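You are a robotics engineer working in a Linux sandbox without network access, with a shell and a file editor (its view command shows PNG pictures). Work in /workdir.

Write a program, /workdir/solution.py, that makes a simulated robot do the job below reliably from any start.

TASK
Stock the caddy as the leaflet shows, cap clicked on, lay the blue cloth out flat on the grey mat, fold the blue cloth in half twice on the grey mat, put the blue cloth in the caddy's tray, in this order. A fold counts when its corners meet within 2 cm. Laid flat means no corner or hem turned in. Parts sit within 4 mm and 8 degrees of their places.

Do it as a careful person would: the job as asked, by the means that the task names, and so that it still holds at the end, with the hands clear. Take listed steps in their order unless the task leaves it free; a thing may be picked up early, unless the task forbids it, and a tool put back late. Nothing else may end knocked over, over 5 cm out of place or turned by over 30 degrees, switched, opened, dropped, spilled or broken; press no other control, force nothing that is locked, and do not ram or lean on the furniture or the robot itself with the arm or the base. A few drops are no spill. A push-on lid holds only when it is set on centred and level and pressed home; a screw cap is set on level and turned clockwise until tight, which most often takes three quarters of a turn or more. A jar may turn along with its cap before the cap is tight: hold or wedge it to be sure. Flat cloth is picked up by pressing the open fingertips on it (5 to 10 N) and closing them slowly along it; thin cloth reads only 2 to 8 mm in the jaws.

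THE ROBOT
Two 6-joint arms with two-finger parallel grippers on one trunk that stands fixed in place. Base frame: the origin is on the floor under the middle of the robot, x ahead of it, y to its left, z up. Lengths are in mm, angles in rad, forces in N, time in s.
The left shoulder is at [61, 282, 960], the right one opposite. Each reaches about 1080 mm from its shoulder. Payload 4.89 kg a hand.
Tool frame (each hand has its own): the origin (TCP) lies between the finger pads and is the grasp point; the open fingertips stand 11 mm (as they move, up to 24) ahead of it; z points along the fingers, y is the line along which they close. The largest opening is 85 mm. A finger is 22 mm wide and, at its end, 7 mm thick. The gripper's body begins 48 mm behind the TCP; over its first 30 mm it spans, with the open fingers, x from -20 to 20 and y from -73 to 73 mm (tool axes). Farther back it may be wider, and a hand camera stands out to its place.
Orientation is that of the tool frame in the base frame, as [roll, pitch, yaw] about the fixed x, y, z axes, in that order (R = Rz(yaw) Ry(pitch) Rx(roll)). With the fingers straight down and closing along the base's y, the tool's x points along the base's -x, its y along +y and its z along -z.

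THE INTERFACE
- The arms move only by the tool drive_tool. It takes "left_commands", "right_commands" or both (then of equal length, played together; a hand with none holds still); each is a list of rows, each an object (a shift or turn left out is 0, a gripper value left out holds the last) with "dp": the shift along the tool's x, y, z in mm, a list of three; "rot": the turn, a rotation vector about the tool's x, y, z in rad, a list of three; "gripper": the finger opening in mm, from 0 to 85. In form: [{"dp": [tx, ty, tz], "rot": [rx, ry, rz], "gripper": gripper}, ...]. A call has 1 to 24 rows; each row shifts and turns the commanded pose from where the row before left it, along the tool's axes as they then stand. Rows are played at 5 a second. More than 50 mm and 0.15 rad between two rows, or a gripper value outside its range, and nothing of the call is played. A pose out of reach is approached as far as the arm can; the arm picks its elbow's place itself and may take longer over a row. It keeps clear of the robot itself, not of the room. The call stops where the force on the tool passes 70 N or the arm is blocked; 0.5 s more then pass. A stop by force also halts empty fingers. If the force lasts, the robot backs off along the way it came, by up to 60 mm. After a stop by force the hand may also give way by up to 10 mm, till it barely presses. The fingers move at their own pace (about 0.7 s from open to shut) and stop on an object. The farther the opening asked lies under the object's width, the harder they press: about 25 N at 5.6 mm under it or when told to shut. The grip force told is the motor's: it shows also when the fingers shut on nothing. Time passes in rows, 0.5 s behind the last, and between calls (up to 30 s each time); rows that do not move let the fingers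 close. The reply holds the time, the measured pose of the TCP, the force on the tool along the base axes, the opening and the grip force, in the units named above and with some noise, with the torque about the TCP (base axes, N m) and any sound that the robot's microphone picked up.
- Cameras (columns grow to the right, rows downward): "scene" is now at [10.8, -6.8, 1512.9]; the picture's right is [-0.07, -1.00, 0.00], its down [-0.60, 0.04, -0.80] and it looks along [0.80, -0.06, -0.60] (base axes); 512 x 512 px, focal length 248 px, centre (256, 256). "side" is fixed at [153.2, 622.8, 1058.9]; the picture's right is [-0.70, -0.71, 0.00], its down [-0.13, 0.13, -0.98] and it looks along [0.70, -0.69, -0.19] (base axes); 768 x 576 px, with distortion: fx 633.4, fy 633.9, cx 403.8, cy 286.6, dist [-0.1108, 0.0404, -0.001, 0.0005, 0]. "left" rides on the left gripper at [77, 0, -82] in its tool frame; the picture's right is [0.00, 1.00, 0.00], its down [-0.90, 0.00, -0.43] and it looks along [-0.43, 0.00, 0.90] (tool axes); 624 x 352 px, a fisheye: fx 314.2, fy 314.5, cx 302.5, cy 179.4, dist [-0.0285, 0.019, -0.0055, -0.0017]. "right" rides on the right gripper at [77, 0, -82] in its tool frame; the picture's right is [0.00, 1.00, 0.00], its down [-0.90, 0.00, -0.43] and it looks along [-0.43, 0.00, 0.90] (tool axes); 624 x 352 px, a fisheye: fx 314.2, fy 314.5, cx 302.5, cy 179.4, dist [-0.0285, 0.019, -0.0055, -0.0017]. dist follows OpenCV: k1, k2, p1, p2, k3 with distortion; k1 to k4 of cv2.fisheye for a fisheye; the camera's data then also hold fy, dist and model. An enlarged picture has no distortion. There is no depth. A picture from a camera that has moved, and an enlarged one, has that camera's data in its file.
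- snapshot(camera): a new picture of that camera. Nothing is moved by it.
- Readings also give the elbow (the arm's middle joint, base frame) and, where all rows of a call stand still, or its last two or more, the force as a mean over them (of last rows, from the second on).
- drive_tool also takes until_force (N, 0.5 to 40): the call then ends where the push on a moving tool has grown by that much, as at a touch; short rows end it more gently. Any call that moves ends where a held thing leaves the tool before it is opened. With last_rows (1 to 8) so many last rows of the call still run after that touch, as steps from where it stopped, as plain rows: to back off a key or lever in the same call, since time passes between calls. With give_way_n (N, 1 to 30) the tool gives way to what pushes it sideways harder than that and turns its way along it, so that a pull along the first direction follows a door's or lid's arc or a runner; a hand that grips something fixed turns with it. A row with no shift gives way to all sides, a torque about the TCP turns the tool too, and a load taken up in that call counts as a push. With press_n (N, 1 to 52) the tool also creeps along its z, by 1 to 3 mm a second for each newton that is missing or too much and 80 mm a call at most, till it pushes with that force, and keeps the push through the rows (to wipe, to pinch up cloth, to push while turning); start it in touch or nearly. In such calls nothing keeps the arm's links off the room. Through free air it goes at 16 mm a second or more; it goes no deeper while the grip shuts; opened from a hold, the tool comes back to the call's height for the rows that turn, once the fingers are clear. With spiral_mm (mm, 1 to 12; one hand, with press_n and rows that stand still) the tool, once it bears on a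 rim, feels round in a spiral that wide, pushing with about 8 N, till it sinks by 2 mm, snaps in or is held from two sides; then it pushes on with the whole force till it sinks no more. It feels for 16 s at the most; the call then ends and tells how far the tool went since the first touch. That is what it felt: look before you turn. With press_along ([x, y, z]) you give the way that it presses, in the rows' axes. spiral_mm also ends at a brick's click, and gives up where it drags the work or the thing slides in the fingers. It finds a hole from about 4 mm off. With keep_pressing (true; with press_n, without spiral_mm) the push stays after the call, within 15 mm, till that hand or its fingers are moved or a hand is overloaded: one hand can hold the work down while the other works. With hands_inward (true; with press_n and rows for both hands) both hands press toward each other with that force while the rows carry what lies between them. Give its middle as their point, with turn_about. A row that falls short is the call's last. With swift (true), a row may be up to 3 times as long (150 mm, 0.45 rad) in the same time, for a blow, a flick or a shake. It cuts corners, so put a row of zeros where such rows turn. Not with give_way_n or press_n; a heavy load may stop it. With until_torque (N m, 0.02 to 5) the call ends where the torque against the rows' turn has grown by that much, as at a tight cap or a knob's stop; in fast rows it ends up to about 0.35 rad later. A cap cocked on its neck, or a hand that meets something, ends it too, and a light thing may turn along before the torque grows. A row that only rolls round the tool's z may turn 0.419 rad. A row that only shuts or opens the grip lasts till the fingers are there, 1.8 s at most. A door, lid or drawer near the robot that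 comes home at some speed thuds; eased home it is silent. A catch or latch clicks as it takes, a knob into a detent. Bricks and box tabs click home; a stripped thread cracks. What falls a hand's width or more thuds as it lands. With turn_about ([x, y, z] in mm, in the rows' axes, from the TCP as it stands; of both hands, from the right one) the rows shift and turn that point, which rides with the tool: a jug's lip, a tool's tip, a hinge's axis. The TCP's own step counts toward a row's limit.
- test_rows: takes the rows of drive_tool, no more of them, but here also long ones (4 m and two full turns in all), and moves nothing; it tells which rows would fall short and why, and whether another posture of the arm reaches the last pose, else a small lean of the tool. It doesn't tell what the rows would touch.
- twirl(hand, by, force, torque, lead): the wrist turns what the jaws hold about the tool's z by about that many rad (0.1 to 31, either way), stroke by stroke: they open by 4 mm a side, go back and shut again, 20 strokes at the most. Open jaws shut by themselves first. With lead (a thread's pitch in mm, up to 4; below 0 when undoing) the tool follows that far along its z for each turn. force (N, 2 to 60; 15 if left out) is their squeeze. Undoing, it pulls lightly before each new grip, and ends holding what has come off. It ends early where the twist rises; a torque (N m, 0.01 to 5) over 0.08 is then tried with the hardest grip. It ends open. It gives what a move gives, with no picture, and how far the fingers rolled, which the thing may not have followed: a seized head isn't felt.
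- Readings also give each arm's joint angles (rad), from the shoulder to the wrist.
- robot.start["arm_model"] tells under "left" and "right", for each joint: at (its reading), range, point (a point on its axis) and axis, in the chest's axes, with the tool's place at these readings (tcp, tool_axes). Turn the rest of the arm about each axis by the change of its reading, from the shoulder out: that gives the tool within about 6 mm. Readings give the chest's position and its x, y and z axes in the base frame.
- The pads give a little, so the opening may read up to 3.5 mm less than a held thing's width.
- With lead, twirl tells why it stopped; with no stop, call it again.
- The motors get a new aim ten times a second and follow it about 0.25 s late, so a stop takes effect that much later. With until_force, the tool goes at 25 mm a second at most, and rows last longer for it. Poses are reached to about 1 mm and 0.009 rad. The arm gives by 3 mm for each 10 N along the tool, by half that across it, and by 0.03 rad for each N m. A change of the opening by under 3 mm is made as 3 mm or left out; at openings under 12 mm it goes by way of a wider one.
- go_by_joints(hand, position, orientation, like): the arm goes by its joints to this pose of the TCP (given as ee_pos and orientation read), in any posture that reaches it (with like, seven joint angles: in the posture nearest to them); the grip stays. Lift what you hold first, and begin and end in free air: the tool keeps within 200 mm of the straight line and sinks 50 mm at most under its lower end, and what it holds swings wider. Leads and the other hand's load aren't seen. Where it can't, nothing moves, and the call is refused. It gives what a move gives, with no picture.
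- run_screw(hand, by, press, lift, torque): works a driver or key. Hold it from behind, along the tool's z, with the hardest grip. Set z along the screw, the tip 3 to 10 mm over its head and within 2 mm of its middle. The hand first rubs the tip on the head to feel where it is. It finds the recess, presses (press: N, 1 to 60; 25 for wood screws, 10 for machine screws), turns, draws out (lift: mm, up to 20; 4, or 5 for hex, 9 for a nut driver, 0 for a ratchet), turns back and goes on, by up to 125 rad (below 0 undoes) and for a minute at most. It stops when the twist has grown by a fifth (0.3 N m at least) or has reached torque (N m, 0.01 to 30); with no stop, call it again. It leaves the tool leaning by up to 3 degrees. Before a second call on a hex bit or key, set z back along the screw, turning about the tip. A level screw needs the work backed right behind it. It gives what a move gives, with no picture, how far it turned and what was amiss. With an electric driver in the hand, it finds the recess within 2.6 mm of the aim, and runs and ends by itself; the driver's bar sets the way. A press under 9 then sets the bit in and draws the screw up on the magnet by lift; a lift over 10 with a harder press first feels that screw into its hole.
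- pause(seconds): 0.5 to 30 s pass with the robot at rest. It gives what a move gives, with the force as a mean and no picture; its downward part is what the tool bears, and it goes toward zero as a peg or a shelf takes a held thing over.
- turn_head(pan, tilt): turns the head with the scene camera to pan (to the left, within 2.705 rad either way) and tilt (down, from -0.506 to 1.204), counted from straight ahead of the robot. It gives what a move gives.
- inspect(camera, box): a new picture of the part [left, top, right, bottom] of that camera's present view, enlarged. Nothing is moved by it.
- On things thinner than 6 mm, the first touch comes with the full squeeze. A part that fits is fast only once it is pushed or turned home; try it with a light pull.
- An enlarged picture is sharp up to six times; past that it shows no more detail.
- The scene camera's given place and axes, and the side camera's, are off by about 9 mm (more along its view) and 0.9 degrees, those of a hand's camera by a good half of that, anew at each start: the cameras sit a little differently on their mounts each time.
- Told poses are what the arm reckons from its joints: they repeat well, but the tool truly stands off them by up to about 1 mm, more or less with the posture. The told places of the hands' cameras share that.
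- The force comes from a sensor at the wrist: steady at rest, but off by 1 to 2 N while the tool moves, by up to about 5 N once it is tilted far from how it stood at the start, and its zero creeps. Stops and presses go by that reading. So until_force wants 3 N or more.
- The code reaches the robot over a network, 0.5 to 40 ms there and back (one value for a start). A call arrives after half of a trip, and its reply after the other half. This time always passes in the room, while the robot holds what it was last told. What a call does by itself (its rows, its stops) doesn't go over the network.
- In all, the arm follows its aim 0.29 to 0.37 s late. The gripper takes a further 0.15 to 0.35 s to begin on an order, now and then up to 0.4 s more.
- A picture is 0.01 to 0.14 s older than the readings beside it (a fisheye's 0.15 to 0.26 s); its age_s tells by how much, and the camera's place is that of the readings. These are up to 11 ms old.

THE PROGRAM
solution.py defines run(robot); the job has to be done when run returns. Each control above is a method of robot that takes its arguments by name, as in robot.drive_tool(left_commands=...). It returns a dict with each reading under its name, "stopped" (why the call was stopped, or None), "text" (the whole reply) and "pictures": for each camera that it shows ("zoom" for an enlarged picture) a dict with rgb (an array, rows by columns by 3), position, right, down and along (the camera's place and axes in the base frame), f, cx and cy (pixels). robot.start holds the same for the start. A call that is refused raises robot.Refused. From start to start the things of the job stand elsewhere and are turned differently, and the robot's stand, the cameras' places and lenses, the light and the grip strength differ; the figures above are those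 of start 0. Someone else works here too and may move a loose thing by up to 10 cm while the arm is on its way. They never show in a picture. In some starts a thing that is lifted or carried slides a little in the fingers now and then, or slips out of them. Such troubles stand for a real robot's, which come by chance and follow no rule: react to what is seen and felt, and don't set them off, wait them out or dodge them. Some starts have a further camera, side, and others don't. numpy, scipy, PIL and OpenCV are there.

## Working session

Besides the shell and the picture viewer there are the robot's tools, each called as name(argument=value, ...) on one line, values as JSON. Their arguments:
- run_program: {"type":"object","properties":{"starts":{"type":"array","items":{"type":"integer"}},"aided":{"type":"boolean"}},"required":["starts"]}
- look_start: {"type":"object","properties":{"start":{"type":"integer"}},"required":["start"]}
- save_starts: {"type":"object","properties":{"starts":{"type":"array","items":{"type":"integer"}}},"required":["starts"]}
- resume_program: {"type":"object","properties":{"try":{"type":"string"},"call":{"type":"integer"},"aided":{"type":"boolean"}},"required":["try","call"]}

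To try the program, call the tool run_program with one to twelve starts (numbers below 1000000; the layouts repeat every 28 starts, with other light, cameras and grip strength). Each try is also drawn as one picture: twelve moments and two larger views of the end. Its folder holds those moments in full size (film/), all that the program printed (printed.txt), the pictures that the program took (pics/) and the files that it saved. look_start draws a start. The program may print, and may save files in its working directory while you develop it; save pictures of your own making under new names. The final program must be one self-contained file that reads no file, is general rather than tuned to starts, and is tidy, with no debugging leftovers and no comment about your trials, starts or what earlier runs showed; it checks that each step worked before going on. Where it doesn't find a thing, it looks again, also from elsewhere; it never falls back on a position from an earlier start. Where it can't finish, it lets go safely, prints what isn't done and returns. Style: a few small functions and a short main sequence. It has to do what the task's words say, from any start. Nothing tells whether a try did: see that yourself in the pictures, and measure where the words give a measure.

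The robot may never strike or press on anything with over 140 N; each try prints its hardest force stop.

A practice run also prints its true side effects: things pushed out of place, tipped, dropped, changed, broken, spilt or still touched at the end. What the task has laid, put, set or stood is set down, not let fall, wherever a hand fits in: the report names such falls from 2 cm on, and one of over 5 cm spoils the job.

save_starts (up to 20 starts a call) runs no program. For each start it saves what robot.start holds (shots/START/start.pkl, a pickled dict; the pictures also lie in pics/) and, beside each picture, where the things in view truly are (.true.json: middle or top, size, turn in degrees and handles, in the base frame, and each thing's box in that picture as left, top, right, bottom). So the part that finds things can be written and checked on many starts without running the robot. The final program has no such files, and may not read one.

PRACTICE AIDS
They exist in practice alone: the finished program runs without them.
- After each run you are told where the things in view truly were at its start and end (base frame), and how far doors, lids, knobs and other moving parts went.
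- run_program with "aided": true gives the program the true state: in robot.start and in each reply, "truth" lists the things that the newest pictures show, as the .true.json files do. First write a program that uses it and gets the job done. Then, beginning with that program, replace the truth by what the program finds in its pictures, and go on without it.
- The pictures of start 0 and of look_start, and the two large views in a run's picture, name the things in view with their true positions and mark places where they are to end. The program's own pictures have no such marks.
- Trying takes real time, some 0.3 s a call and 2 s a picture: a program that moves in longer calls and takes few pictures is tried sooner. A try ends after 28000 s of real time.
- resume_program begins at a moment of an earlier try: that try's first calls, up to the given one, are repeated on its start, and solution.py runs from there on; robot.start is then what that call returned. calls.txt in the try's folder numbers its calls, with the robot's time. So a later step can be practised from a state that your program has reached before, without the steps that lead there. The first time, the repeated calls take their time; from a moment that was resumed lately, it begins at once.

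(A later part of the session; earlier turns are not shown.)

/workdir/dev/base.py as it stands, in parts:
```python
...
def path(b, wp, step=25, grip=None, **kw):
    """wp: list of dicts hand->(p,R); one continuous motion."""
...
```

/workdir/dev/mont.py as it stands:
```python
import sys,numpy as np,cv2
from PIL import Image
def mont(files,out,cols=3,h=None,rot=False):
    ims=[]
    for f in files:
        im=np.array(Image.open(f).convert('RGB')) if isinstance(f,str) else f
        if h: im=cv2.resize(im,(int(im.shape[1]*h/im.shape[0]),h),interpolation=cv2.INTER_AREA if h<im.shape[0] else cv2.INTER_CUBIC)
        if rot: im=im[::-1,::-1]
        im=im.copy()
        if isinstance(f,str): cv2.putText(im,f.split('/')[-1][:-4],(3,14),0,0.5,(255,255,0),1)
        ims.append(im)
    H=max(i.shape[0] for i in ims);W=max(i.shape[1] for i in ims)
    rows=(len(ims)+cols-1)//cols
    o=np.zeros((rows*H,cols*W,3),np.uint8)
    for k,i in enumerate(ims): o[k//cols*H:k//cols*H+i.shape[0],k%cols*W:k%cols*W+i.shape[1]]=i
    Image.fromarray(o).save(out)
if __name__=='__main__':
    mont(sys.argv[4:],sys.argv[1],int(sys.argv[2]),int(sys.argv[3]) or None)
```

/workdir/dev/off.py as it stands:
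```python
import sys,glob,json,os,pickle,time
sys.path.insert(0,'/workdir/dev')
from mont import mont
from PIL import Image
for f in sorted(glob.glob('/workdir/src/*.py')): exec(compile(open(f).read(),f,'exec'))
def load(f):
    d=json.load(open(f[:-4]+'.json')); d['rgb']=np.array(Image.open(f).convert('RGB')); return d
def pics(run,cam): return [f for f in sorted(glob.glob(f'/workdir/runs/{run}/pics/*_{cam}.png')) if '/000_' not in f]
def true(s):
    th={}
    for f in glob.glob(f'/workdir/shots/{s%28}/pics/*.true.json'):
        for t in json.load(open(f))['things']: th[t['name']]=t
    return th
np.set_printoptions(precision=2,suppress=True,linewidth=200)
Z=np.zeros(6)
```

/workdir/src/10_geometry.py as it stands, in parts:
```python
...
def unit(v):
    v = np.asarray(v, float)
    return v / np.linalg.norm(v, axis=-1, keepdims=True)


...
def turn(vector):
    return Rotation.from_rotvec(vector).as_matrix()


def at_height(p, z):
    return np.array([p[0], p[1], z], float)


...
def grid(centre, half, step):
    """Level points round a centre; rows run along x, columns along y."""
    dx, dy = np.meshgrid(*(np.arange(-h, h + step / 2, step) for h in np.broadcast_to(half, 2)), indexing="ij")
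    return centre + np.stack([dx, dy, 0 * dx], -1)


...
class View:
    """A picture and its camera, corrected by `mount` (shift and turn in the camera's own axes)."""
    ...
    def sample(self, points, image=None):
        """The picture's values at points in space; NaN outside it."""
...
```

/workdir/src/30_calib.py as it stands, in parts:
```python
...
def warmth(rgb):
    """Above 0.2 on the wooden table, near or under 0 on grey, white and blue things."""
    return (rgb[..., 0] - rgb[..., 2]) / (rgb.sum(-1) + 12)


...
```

View /workdir/view/a.png

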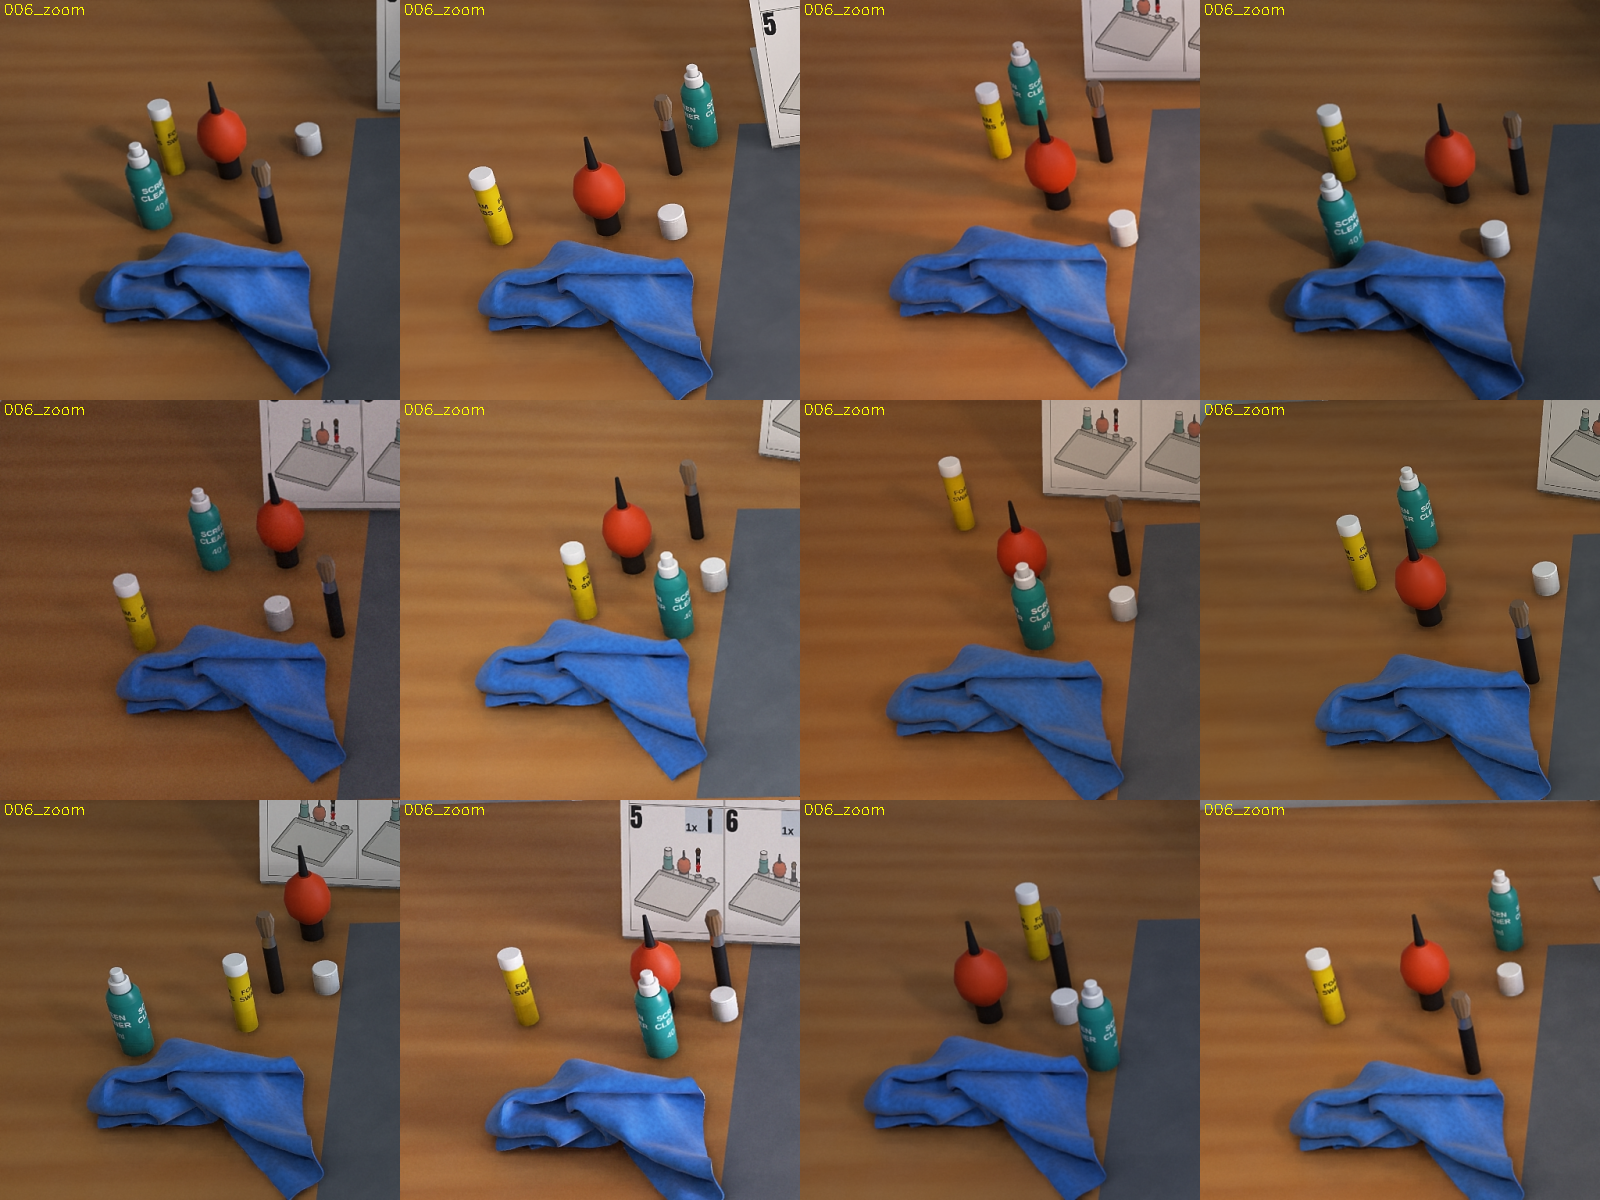

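View /workdir/view/b.png

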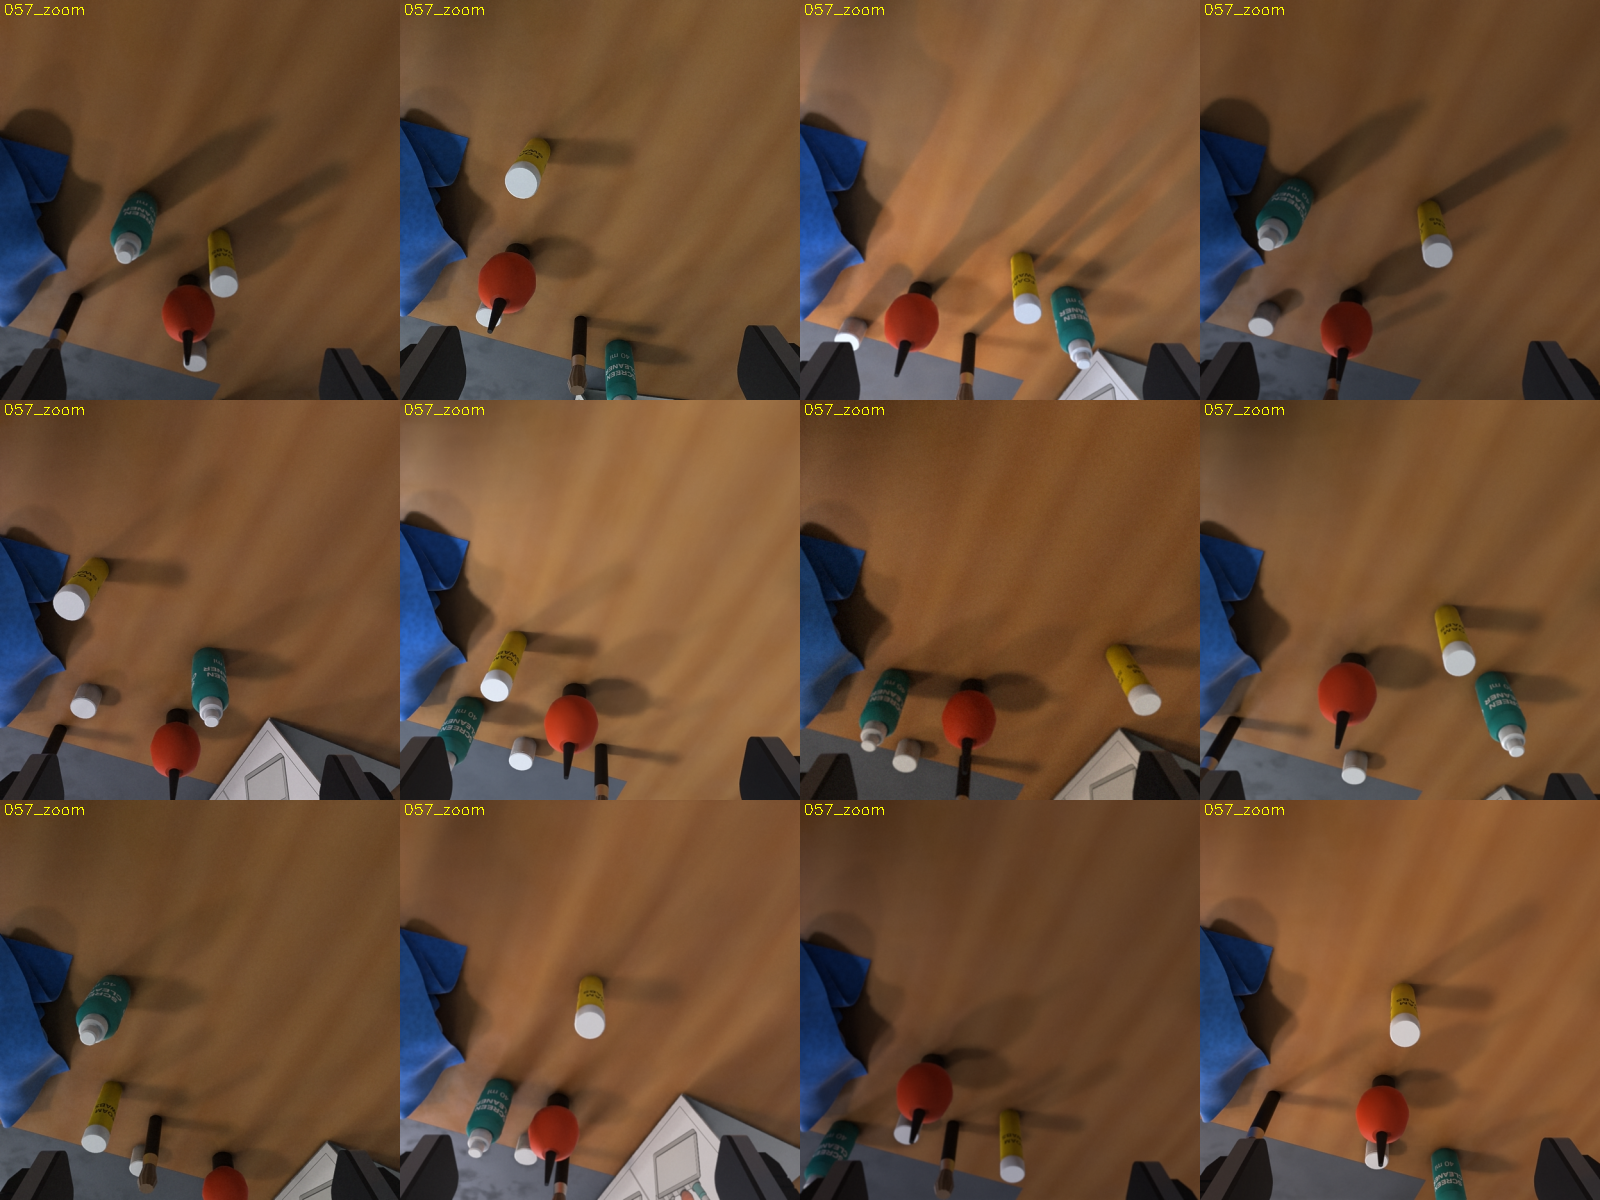

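```bash
cd /workdir; cat runs/010_start0/printed.txt; python3 - <<'E'
import pickle
d=pickle.load(open('shots/0/start.pkl','rb'))
print(d.keys()); print(d['text'][:1500]); print(d['arm_model'])
E
```

```text
right [760, -50, 1040] [ 0.  -1.5 -1. ] [ 0.0006 -0.     -0.0016] 754
   later [ 0.  -1.5 -1.1] [ 0.0006 -0.     -0.0016]
right [780, -110, 900] [ 0.9  0.2 -0.1] [-0.      0.0016  0.0018] 698
   later [ 0.9  0.2 -0.1] [-0.      0.0016  0.0018]
right [780, -50, 1000] [-0.5  1.2 -0.5] [-0.0012 -0.0051  0.0026] 754
   later [-0.3  0.8 -0.2] [ 0.0005 -0.0061 -0.0014]
right [720, -50, 900] [42.5  1.1 71.8] [-0.2285  0.1978 -2.0032] 687
   later [42.6  1.4 71.8] [-0.2307  0.1988 -2.0041]
left [760, -50, 1040] [0.5 1.6 1. ] [-0.0004  0.     -0.0006] 801
   later [0.5 1.7 0.8] [-0.0004  0.     -0.0006]
left [780, 10, 900] [-0.7 -0.9 -0.4] [ 0.002  -0.0036 -0.0018] 741
   later [-0.7 -1.  -0.3] [ 0.002  -0.0036 -0.0018]
left [780, -50, 1000] [0.7 0.4 0.6] [-0.0015  0.0014 -0.0006] 802
   later [0.8 0.6 0.3] [-0.0015  0.0014  0.0014]
left [720, -50, 900] [40.6 -1.5 68. ] [0.219  0.1958 1.8909] 730
   later [40.6 -1.6 68.1] [0.219  0.1959 1.8919]
61.891329288482666
dict_keys(['stopped', 'text', 'time_s', 'left_ee_pos', 'left_orientation', 'left_wrist_force', 'left_torque', 'left_gripper_width', 'left_grasp_force', 'left_joint angles', 'left_elbow', 'right_ee_pos', 'right_orientation', 'right_wrist_force', 'right_torque', 'right_gripper_width', 'right_grasp_force', 'right_joint angles', 'right_elbow', 'chest position', 'chest axes', 'head pan, tilt', 'pictures', 'arm_model'])
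time_s: 0.0
left_ee_pos: [598.9, 290.5, 1079.1]
left_orientation: [3.142, 0.0, 3.141]
left_wrist_force: [0.0, 0.0, 0.0]
left_torque: [0.0, 0.0, 0.0]
left_gripper_width: 85.0
left_grasp_force: 0.1
left_joint angles: [-0.009, 0.119, 0.0, 1.607, 1.726, 1.571, -0.009]
left_elbow: [111.1, 412.9, 1382.0]
right_ee_pos: [534.1, -170.0, 1034.4]
right_orientation: [-3.141, 0.0, 3.14]
right_wrist_force: [0.0, 0.0, 0.0]
right_torque: [0.0, 0.0, 0.0]
right_gripper_width: 85.0
right_grasp_force: 0.1
right_joint angles: [0.232, 0.098, 0.0, 1.747, 1.845, 1.571, 0.234]
right_elbow: [98.8, -403.8, 1382.9]
chest position: [-0.1, 0.1, 959.9]
chest axes: [[1.0, -0.0004, 0.0], [0.0004, 1.0, 0.0], [0.0, 0.0, 1.0]]
head pan, tilt: [-0.07, 0.648]
{'left': {'at': [-0.00873, 0.11886, 0.0, 1.6078, 1.72665, 1.57062, -0.00873], 'range': [[-2.96706, 2.96706], [-1.65806, 1.95477], [0.0, 0.0], [0.03491, 2.86234], [-1.15192, 4.76475], [-2.96706, 2.96706], [-3.05433, 3.05433]], 'point': [[60.0, 420.0, 0.0], [61.2, 282.0, 0.0], [61.2, 282.0, 0.0], [110.5, 413.4, 422.0], [497.7, 416.8, 361.2], [498.8, 289.8, 361.2], [598.8, 290.6, 261.2]], 'axis': [[0.0, 0.0, -1.0], [-0.0086, 1.0, 0.0], [0.0, 0.0, 0.0], [-0.0086, 1.0, 0.0], [0.0086, -1.0, 0.0], [1.0, 0.0086, 0.0001], [-0.0001, 0.0002, 1.0]], 'slides': [False, False, False, False, False, False, False], 'tcp': [598.8, 290.6, 119.1], 'tool_axes': [[-1.0, 0.0001, -0.0001], [0.0001, 1.0, -0.0002], [0.0001, -0.0002, -1.0]]}, 'right': {'at': [0.23283, 0.09844, 0.0, 1.74707, 1.84569, 1.57045, 0.23335], 'range': [[-2.96706, 2.96706], [-1.65806, 1.95477], [0.0, 0.0], [0.03491, 2.86234], [-1.15192, 4.76475], [-2.96706, 2.96706], [-3.05433, 3.05433]], 'point': [[60.0, -420.0, 0.0], [28.2, -285.7, 0.0], [28.2, -285.7, 0.0], [99.1, -403.6, 422.9], [466.2, -316.5, 316.6],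 [436.9, -192.9, 316.6], [534.2, -169.8, 216.6]], 'axis': [[0.0, 0.0, 1.0], [-0.2307, 0.973, 0.0], [0.0, 0.0, 0.0], [-0.2307, 0.973, 0.0], [0.2307, -0.973, 0.0], [-0.973, -0.2307, 0.0], [-0.0001, 0.0003, -1.0]], 'slides': [False, False, False, False, False, False, False], 'tcp': [534.2, -169.8, 74.5], 'tool_axes': [[-1.0, 0.0006, 0.0001], [0.0006, 1.0, 0.0003], [-0.0001, 0.0003, -1.0]]}}
```

```bash
cd /workdir; python3 - <<'E'
import json
for f in ['004_scene','006_zoom','056_left','057_zoom']:
    d=json.load(open(f'runs/010_start0/pics/{f}.json')); print(f,d)
E
python3 dev/mont.py view/a.png 3 290 $(for s in 0 3 6 9 10 20; do echo runs/010_start$s/pics/026_right.png; done); python3 dev/mont.py view/b.png 4 380 $(for s in 0 3 6 9 10 20 17 22; do echo runs/010_start$s/pics/030_zoom.png; done); python3 -c "
import sys; sys.path.insert(0,'dev')
from PIL import Image
a=Image.open('view/a.png'); b=Image.open('view/b.png'); o=Image.new('RGB',(max(a.width,b.width),a.height+b.height)); o.paste(a,(0,0)); o.paste(b,(0,a.height)); o.save('view/c.png')"
```

```text
004_scene {'position': [7.6, -4.7, 1505.9], 'right': [-0.0495, -0.9988, 0.0], 'down': [-0.6599, 0.0327, -0.7507], 'along': [0.7498, -0.0372, -0.6607], 'f': 247.8, 'cx': 256.0, 'cy': 256.0, 'age_s': 0.052}
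006_zoom {'position': [7.6, -4.7, 1505.9], 'right': [-0.0495, -0.9988, 0.0], 'down': [-0.6599, 0.0327, -0.7507], 'along': [0.7497, -0.0372, -0.6607], 'f': 1510.6, 'cx': 694.9, 'cy': 268.2, 'age_s': 0.035}
056_left {'position': [871.2, 458.1, 1056.4], 'right': [0.9324, 0.3616, 0.0031], 'down': [0.3083, -0.7992, 0.516], 'along': [0.1891, -0.4801, -0.8566], 'f': 314.2, 'cx': 302.5, 'cy': 179.4, 'fy': 314.5, 'dist': [-0.0285, 0.019, -0.0055, -0.0017], 'model': 'fisheye', 'age_s': 0.161}
057_zoom {'position': [871.2, 458.2, 1056.4], 'right': [0.9324, 0.3616, 0.0033], 'down': [0.3082, -0.7993, 0.5159], 'along': [0.1892, -0.4799, -0.8567], 'f': 589.1, 'cx': 305.1, 'cy': 425.2, 'age_s': 0.158}
```

View /workdir/view/c.png

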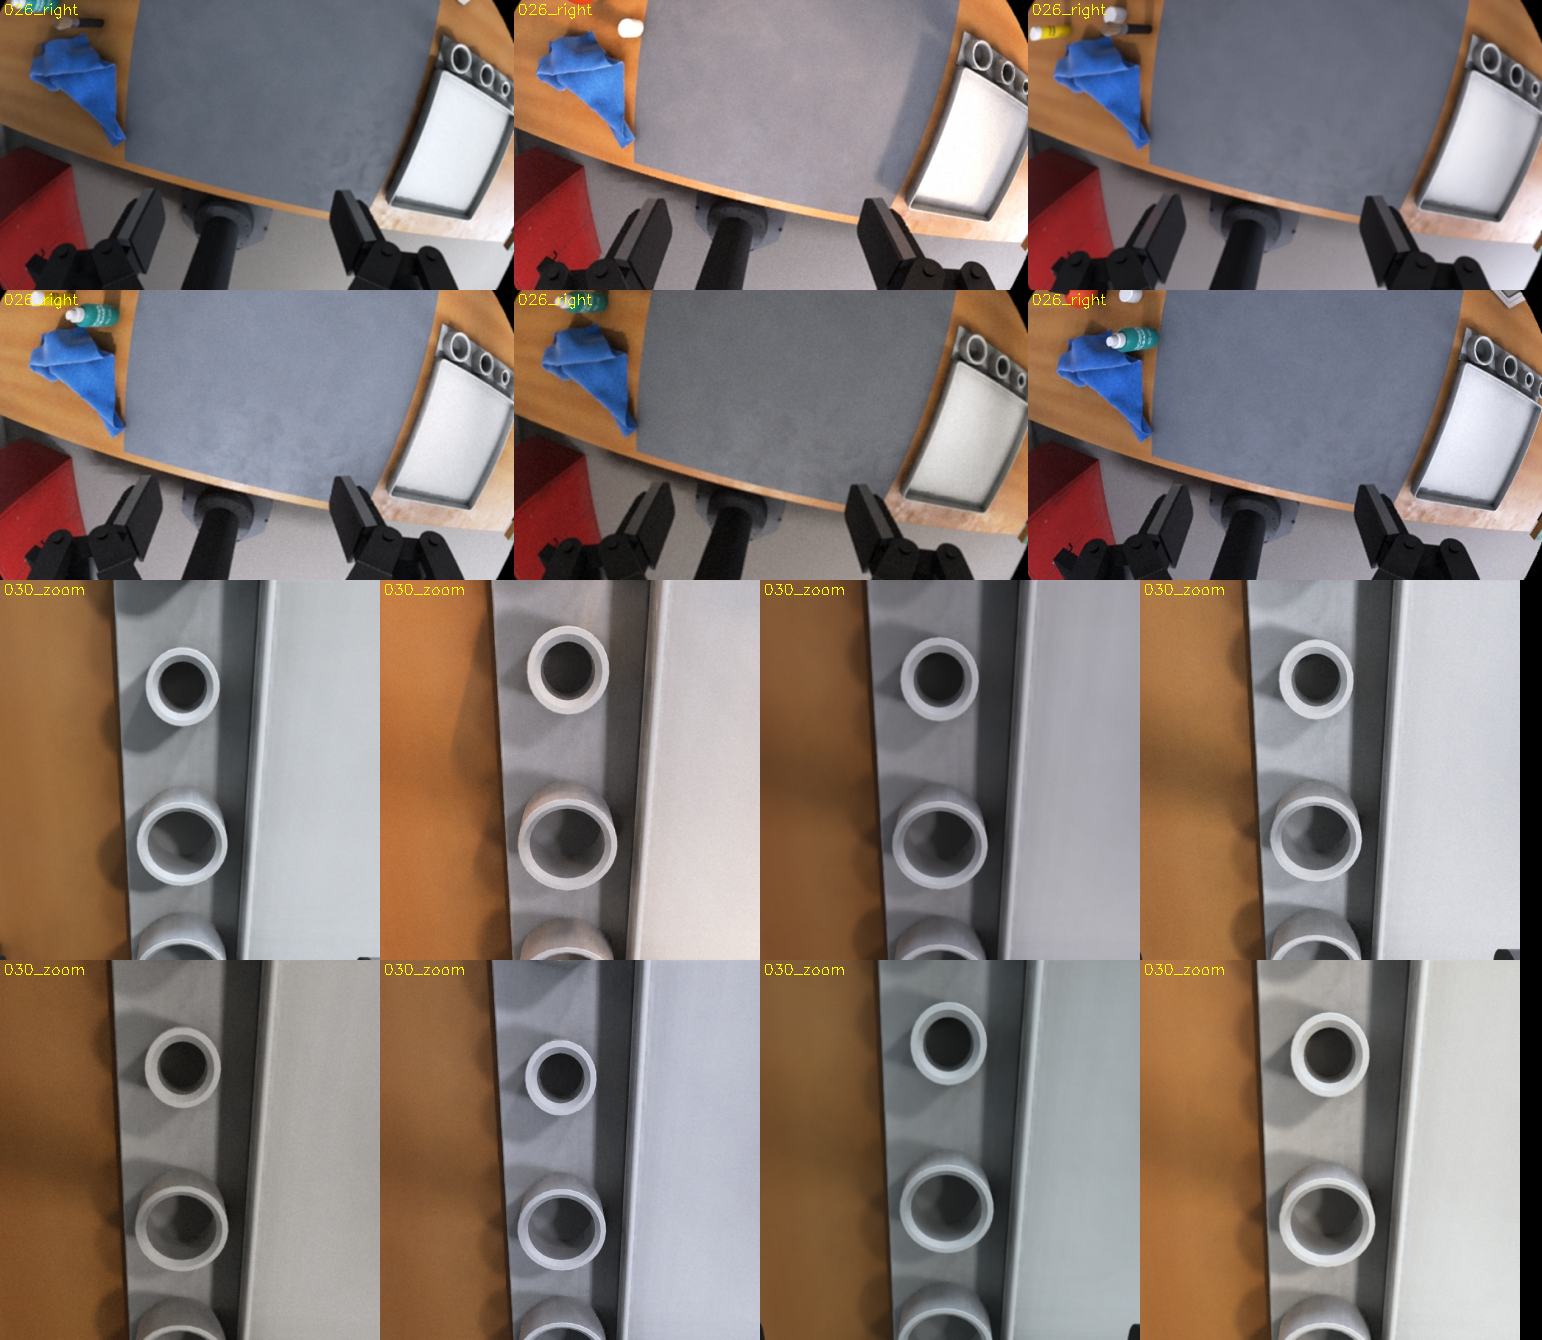

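```bash
cd /workdir; cat > /tmp/c1.py <<'E'
exec(open('/workdir/dev/off.py').read())
M=pickle.load(open('dev/mounts010.pkl','rb'))
S=[0,1,3,4,6,9,10,11,17,18,20,22]
spec={'screen cleaner':[('teal',10,15),('teal',55,15),('wtop',93,0)],'dust blower':[('red',52,22),('nozzle',98,3)],'lens brush':[('black',35,7),('bristle',86,8),('ferrule',64,7)],'swab tube':[('yellow',15,10),('yellow',62,10),('wtop',82,0)],'sprayer cap':[('captop',26,0),('capside',10,12.5)]}
from collections import defaultdict
D=defaultdict(list)
for s in S:
    T=true(s)
    for f,cam in (('006_zoom','scene'),('053_zoom','left'),('057_zoom','left')):
        v=View(load(f'runs/010_start{s}/pics/{f}.png'),M[(s,cam)])
        wood=v.sample(grid(np.array([950,330,740.]),80,6)).reshape(-1,3); wood=wood[np.isfinite(wood).all(1)]; wood=wood[warmth(wood)>0.1]
        ref=np.median(v.rgb.sum(-1))
        def add(k,c):
            c=c+4
            if np.isfinite(c).all(): D[k,f].append([np.log(c[0]/c[1]),np.log(c[2]/c[1]),np.log(c.sum()/ref)])
        for c in wood[::9]: add('wood',c)
        for n,l in spec.items():
            c=at_height(T[n]['centre'],740); d=unit(at_height(v.position-c,0))
            for k,z,r in l:
                for a in (-0.6,0,0.6):
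                    add(k,v.sample(c+UP*z+r*(turn(UP*a)@d)))
for k in sorted(D):
    a=np.array(D[k]); print(k,len(a),*[np.percentile(a[:,i],[5,25,50,75,95]) for i in range(3)])
E
python3 /tmp/c1.py
```

```text
('black', '006_zoom') 36 [0.06 0.1  0.14 0.23 0.4 ] [-0.49 -0.09 -0.    0.08  0.14] [-1.6  -1.44 -1.27 -1.16 -0.92]
('black', '057_zoom') 36 [0.12 0.24 0.33 0.39 0.44] [-0.54 -0.32 -0.23 -0.09  0.07] [-1.8  -1.69 -1.63 -1.46 -1.19]
('bristle', '006_zoom') 36 [0.21 0.24 0.28 0.3  0.37] [-0.37 -0.32 -0.29 -0.23 -0.18] [-0.46 -0.22 -0.1  -0.01  0.24]
('bristle', '057_zoom') 22 [0.07 0.16 0.25 0.33 0.39] [-0.4  -0.3  -0.23 -0.03  0.03] [-1.44 -0.84 -0.64 -0.53 -0.45]
('capside', '006_zoom') 36 [-0.01  0.01  0.05  0.1   0.15] [-0.08 -0.05 -0.    0.04  0.06] [0.1  0.29 0.51 0.72 0.88]
('capside', '057_zoom') 36 [0.08 0.16 0.22 0.38 1.04] [-0.42 -0.17 -0.11 -0.06 -0.02] [-1.67 -0.3  -0.14  0.02  0.25]
('captop', '006_zoom') 36 [-0.02 -0.01  0.01  0.03  0.07] [-0.05 -0.    0.02  0.03  0.07] [0.76 0.8  0.84 0.87 0.94]
('captop', '057_zoom') 36 [-0.04 -0.02 -0.01  0.01  0.04] [-0.05  0.01  0.04  0.05  0.07] [0.24 0.8  0.87 0.89 1.  ]
('ferrule', '006_zoom') 36 [-0.07 -0.01  0.06  0.2   0.5 ] [-0.59 -0.11  0.04  0.14  0.31] [-0.27 -0.14 -0.06  0.01  0.15]
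('ferrule', '057_zoom') 34 [-0.15  0.21  0.32  0.38  0.51] [-0.7  -0.5  -0.26 -0.04  0.38] [-0.63 -0.24 -0.14 -0.08  0.06]
('nozzle', '006_zoom') 36 [0.02 0.06 0.11 0.24 0.39] [-0.35 -0.14  0.02  0.09  0.13] [-1.64 -1.27 -1.11 -0.81 -0.2 ]
('nozzle', '057_zoom') 33 [0.08 0.18 0.23 0.31 0.42] [-0.5  -0.14 -0.07  0.05  0.12] [-1.66 -1.57 -1.47 -1.36 -0.54]
('red', '006_zoom') 36 [0.65 1.14 1.21 1.26 1.34] [-0.97 -0.82 -0.76 -0.63 -0.18] [-0.32 -0.21 -0.03  0.13  0.42]
('red', '057_zoom') 36 [1.22 1.25 1.28 1.31 1.38] [-0.97 -0.83 -0.77 -0.69 -0.56] [-0.78 -0.7  -0.59 -0.49 -0.35]
('teal', '006_zoom') 72 [-1.36 -1.24 -1.11 -0.91 -0.57] [-0.14 -0.08 -0.03  0.01  0.05] [-0.85 -0.39 -0.23 -0.05  0.2 ]
('teal', '057_zoom') 72 [-1.14 -0.95 -0.72 -0.51 -0.34] [-0.3  -0.16 -0.1  -0.06  0.02] [-1.18 -0.88 -0.71 -0.56 -0.35]
('wood', '006_zoom') 978 [0.31 0.36 0.39 0.45 1.15] [-1.04 -0.58 -0.51 -0.47 -0.41] [-0.35 -0.05  0.04  0.09  0.18]
('wood', '057_zoom') 1022 [0.31 0.34 0.37 0.41 0.46] [-0.64 -0.52 -0.48 -0.45 -0.4 ] [-0.37 -0.04  0.06  0.12  0.18]
('wtop', '006_zoom') 72 [-0.03 -0.02  0.01  0.02  0.06] [-0.05 -0.01  0.03  0.03  0.06] [0.76 0.83 0.84 0.87 0.91]
('wtop', '057_zoom') 63 [-0.06 -0.03 -0.02  0.01  0.04] [-0.05  0.01  0.03  0.05  0.09] [0.81 0.85 0.87 0.91 0.92]
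('yellow', '006_zoom') 72 [0.15 0.19 0.24 0.28 0.33] [-3.01 -2.59 -2.41 -2.18 -2.02] [-0.19  0.02  0.16  0.34  0.49]
('yellow', '057_zoom') 72 [0.2  0.25 0.29 0.33 0.37] [-2.47 -2.04 -1.92 -1.75 -1.45] [-0.55 -0.38 -0.27 -0.1   0.13]
```

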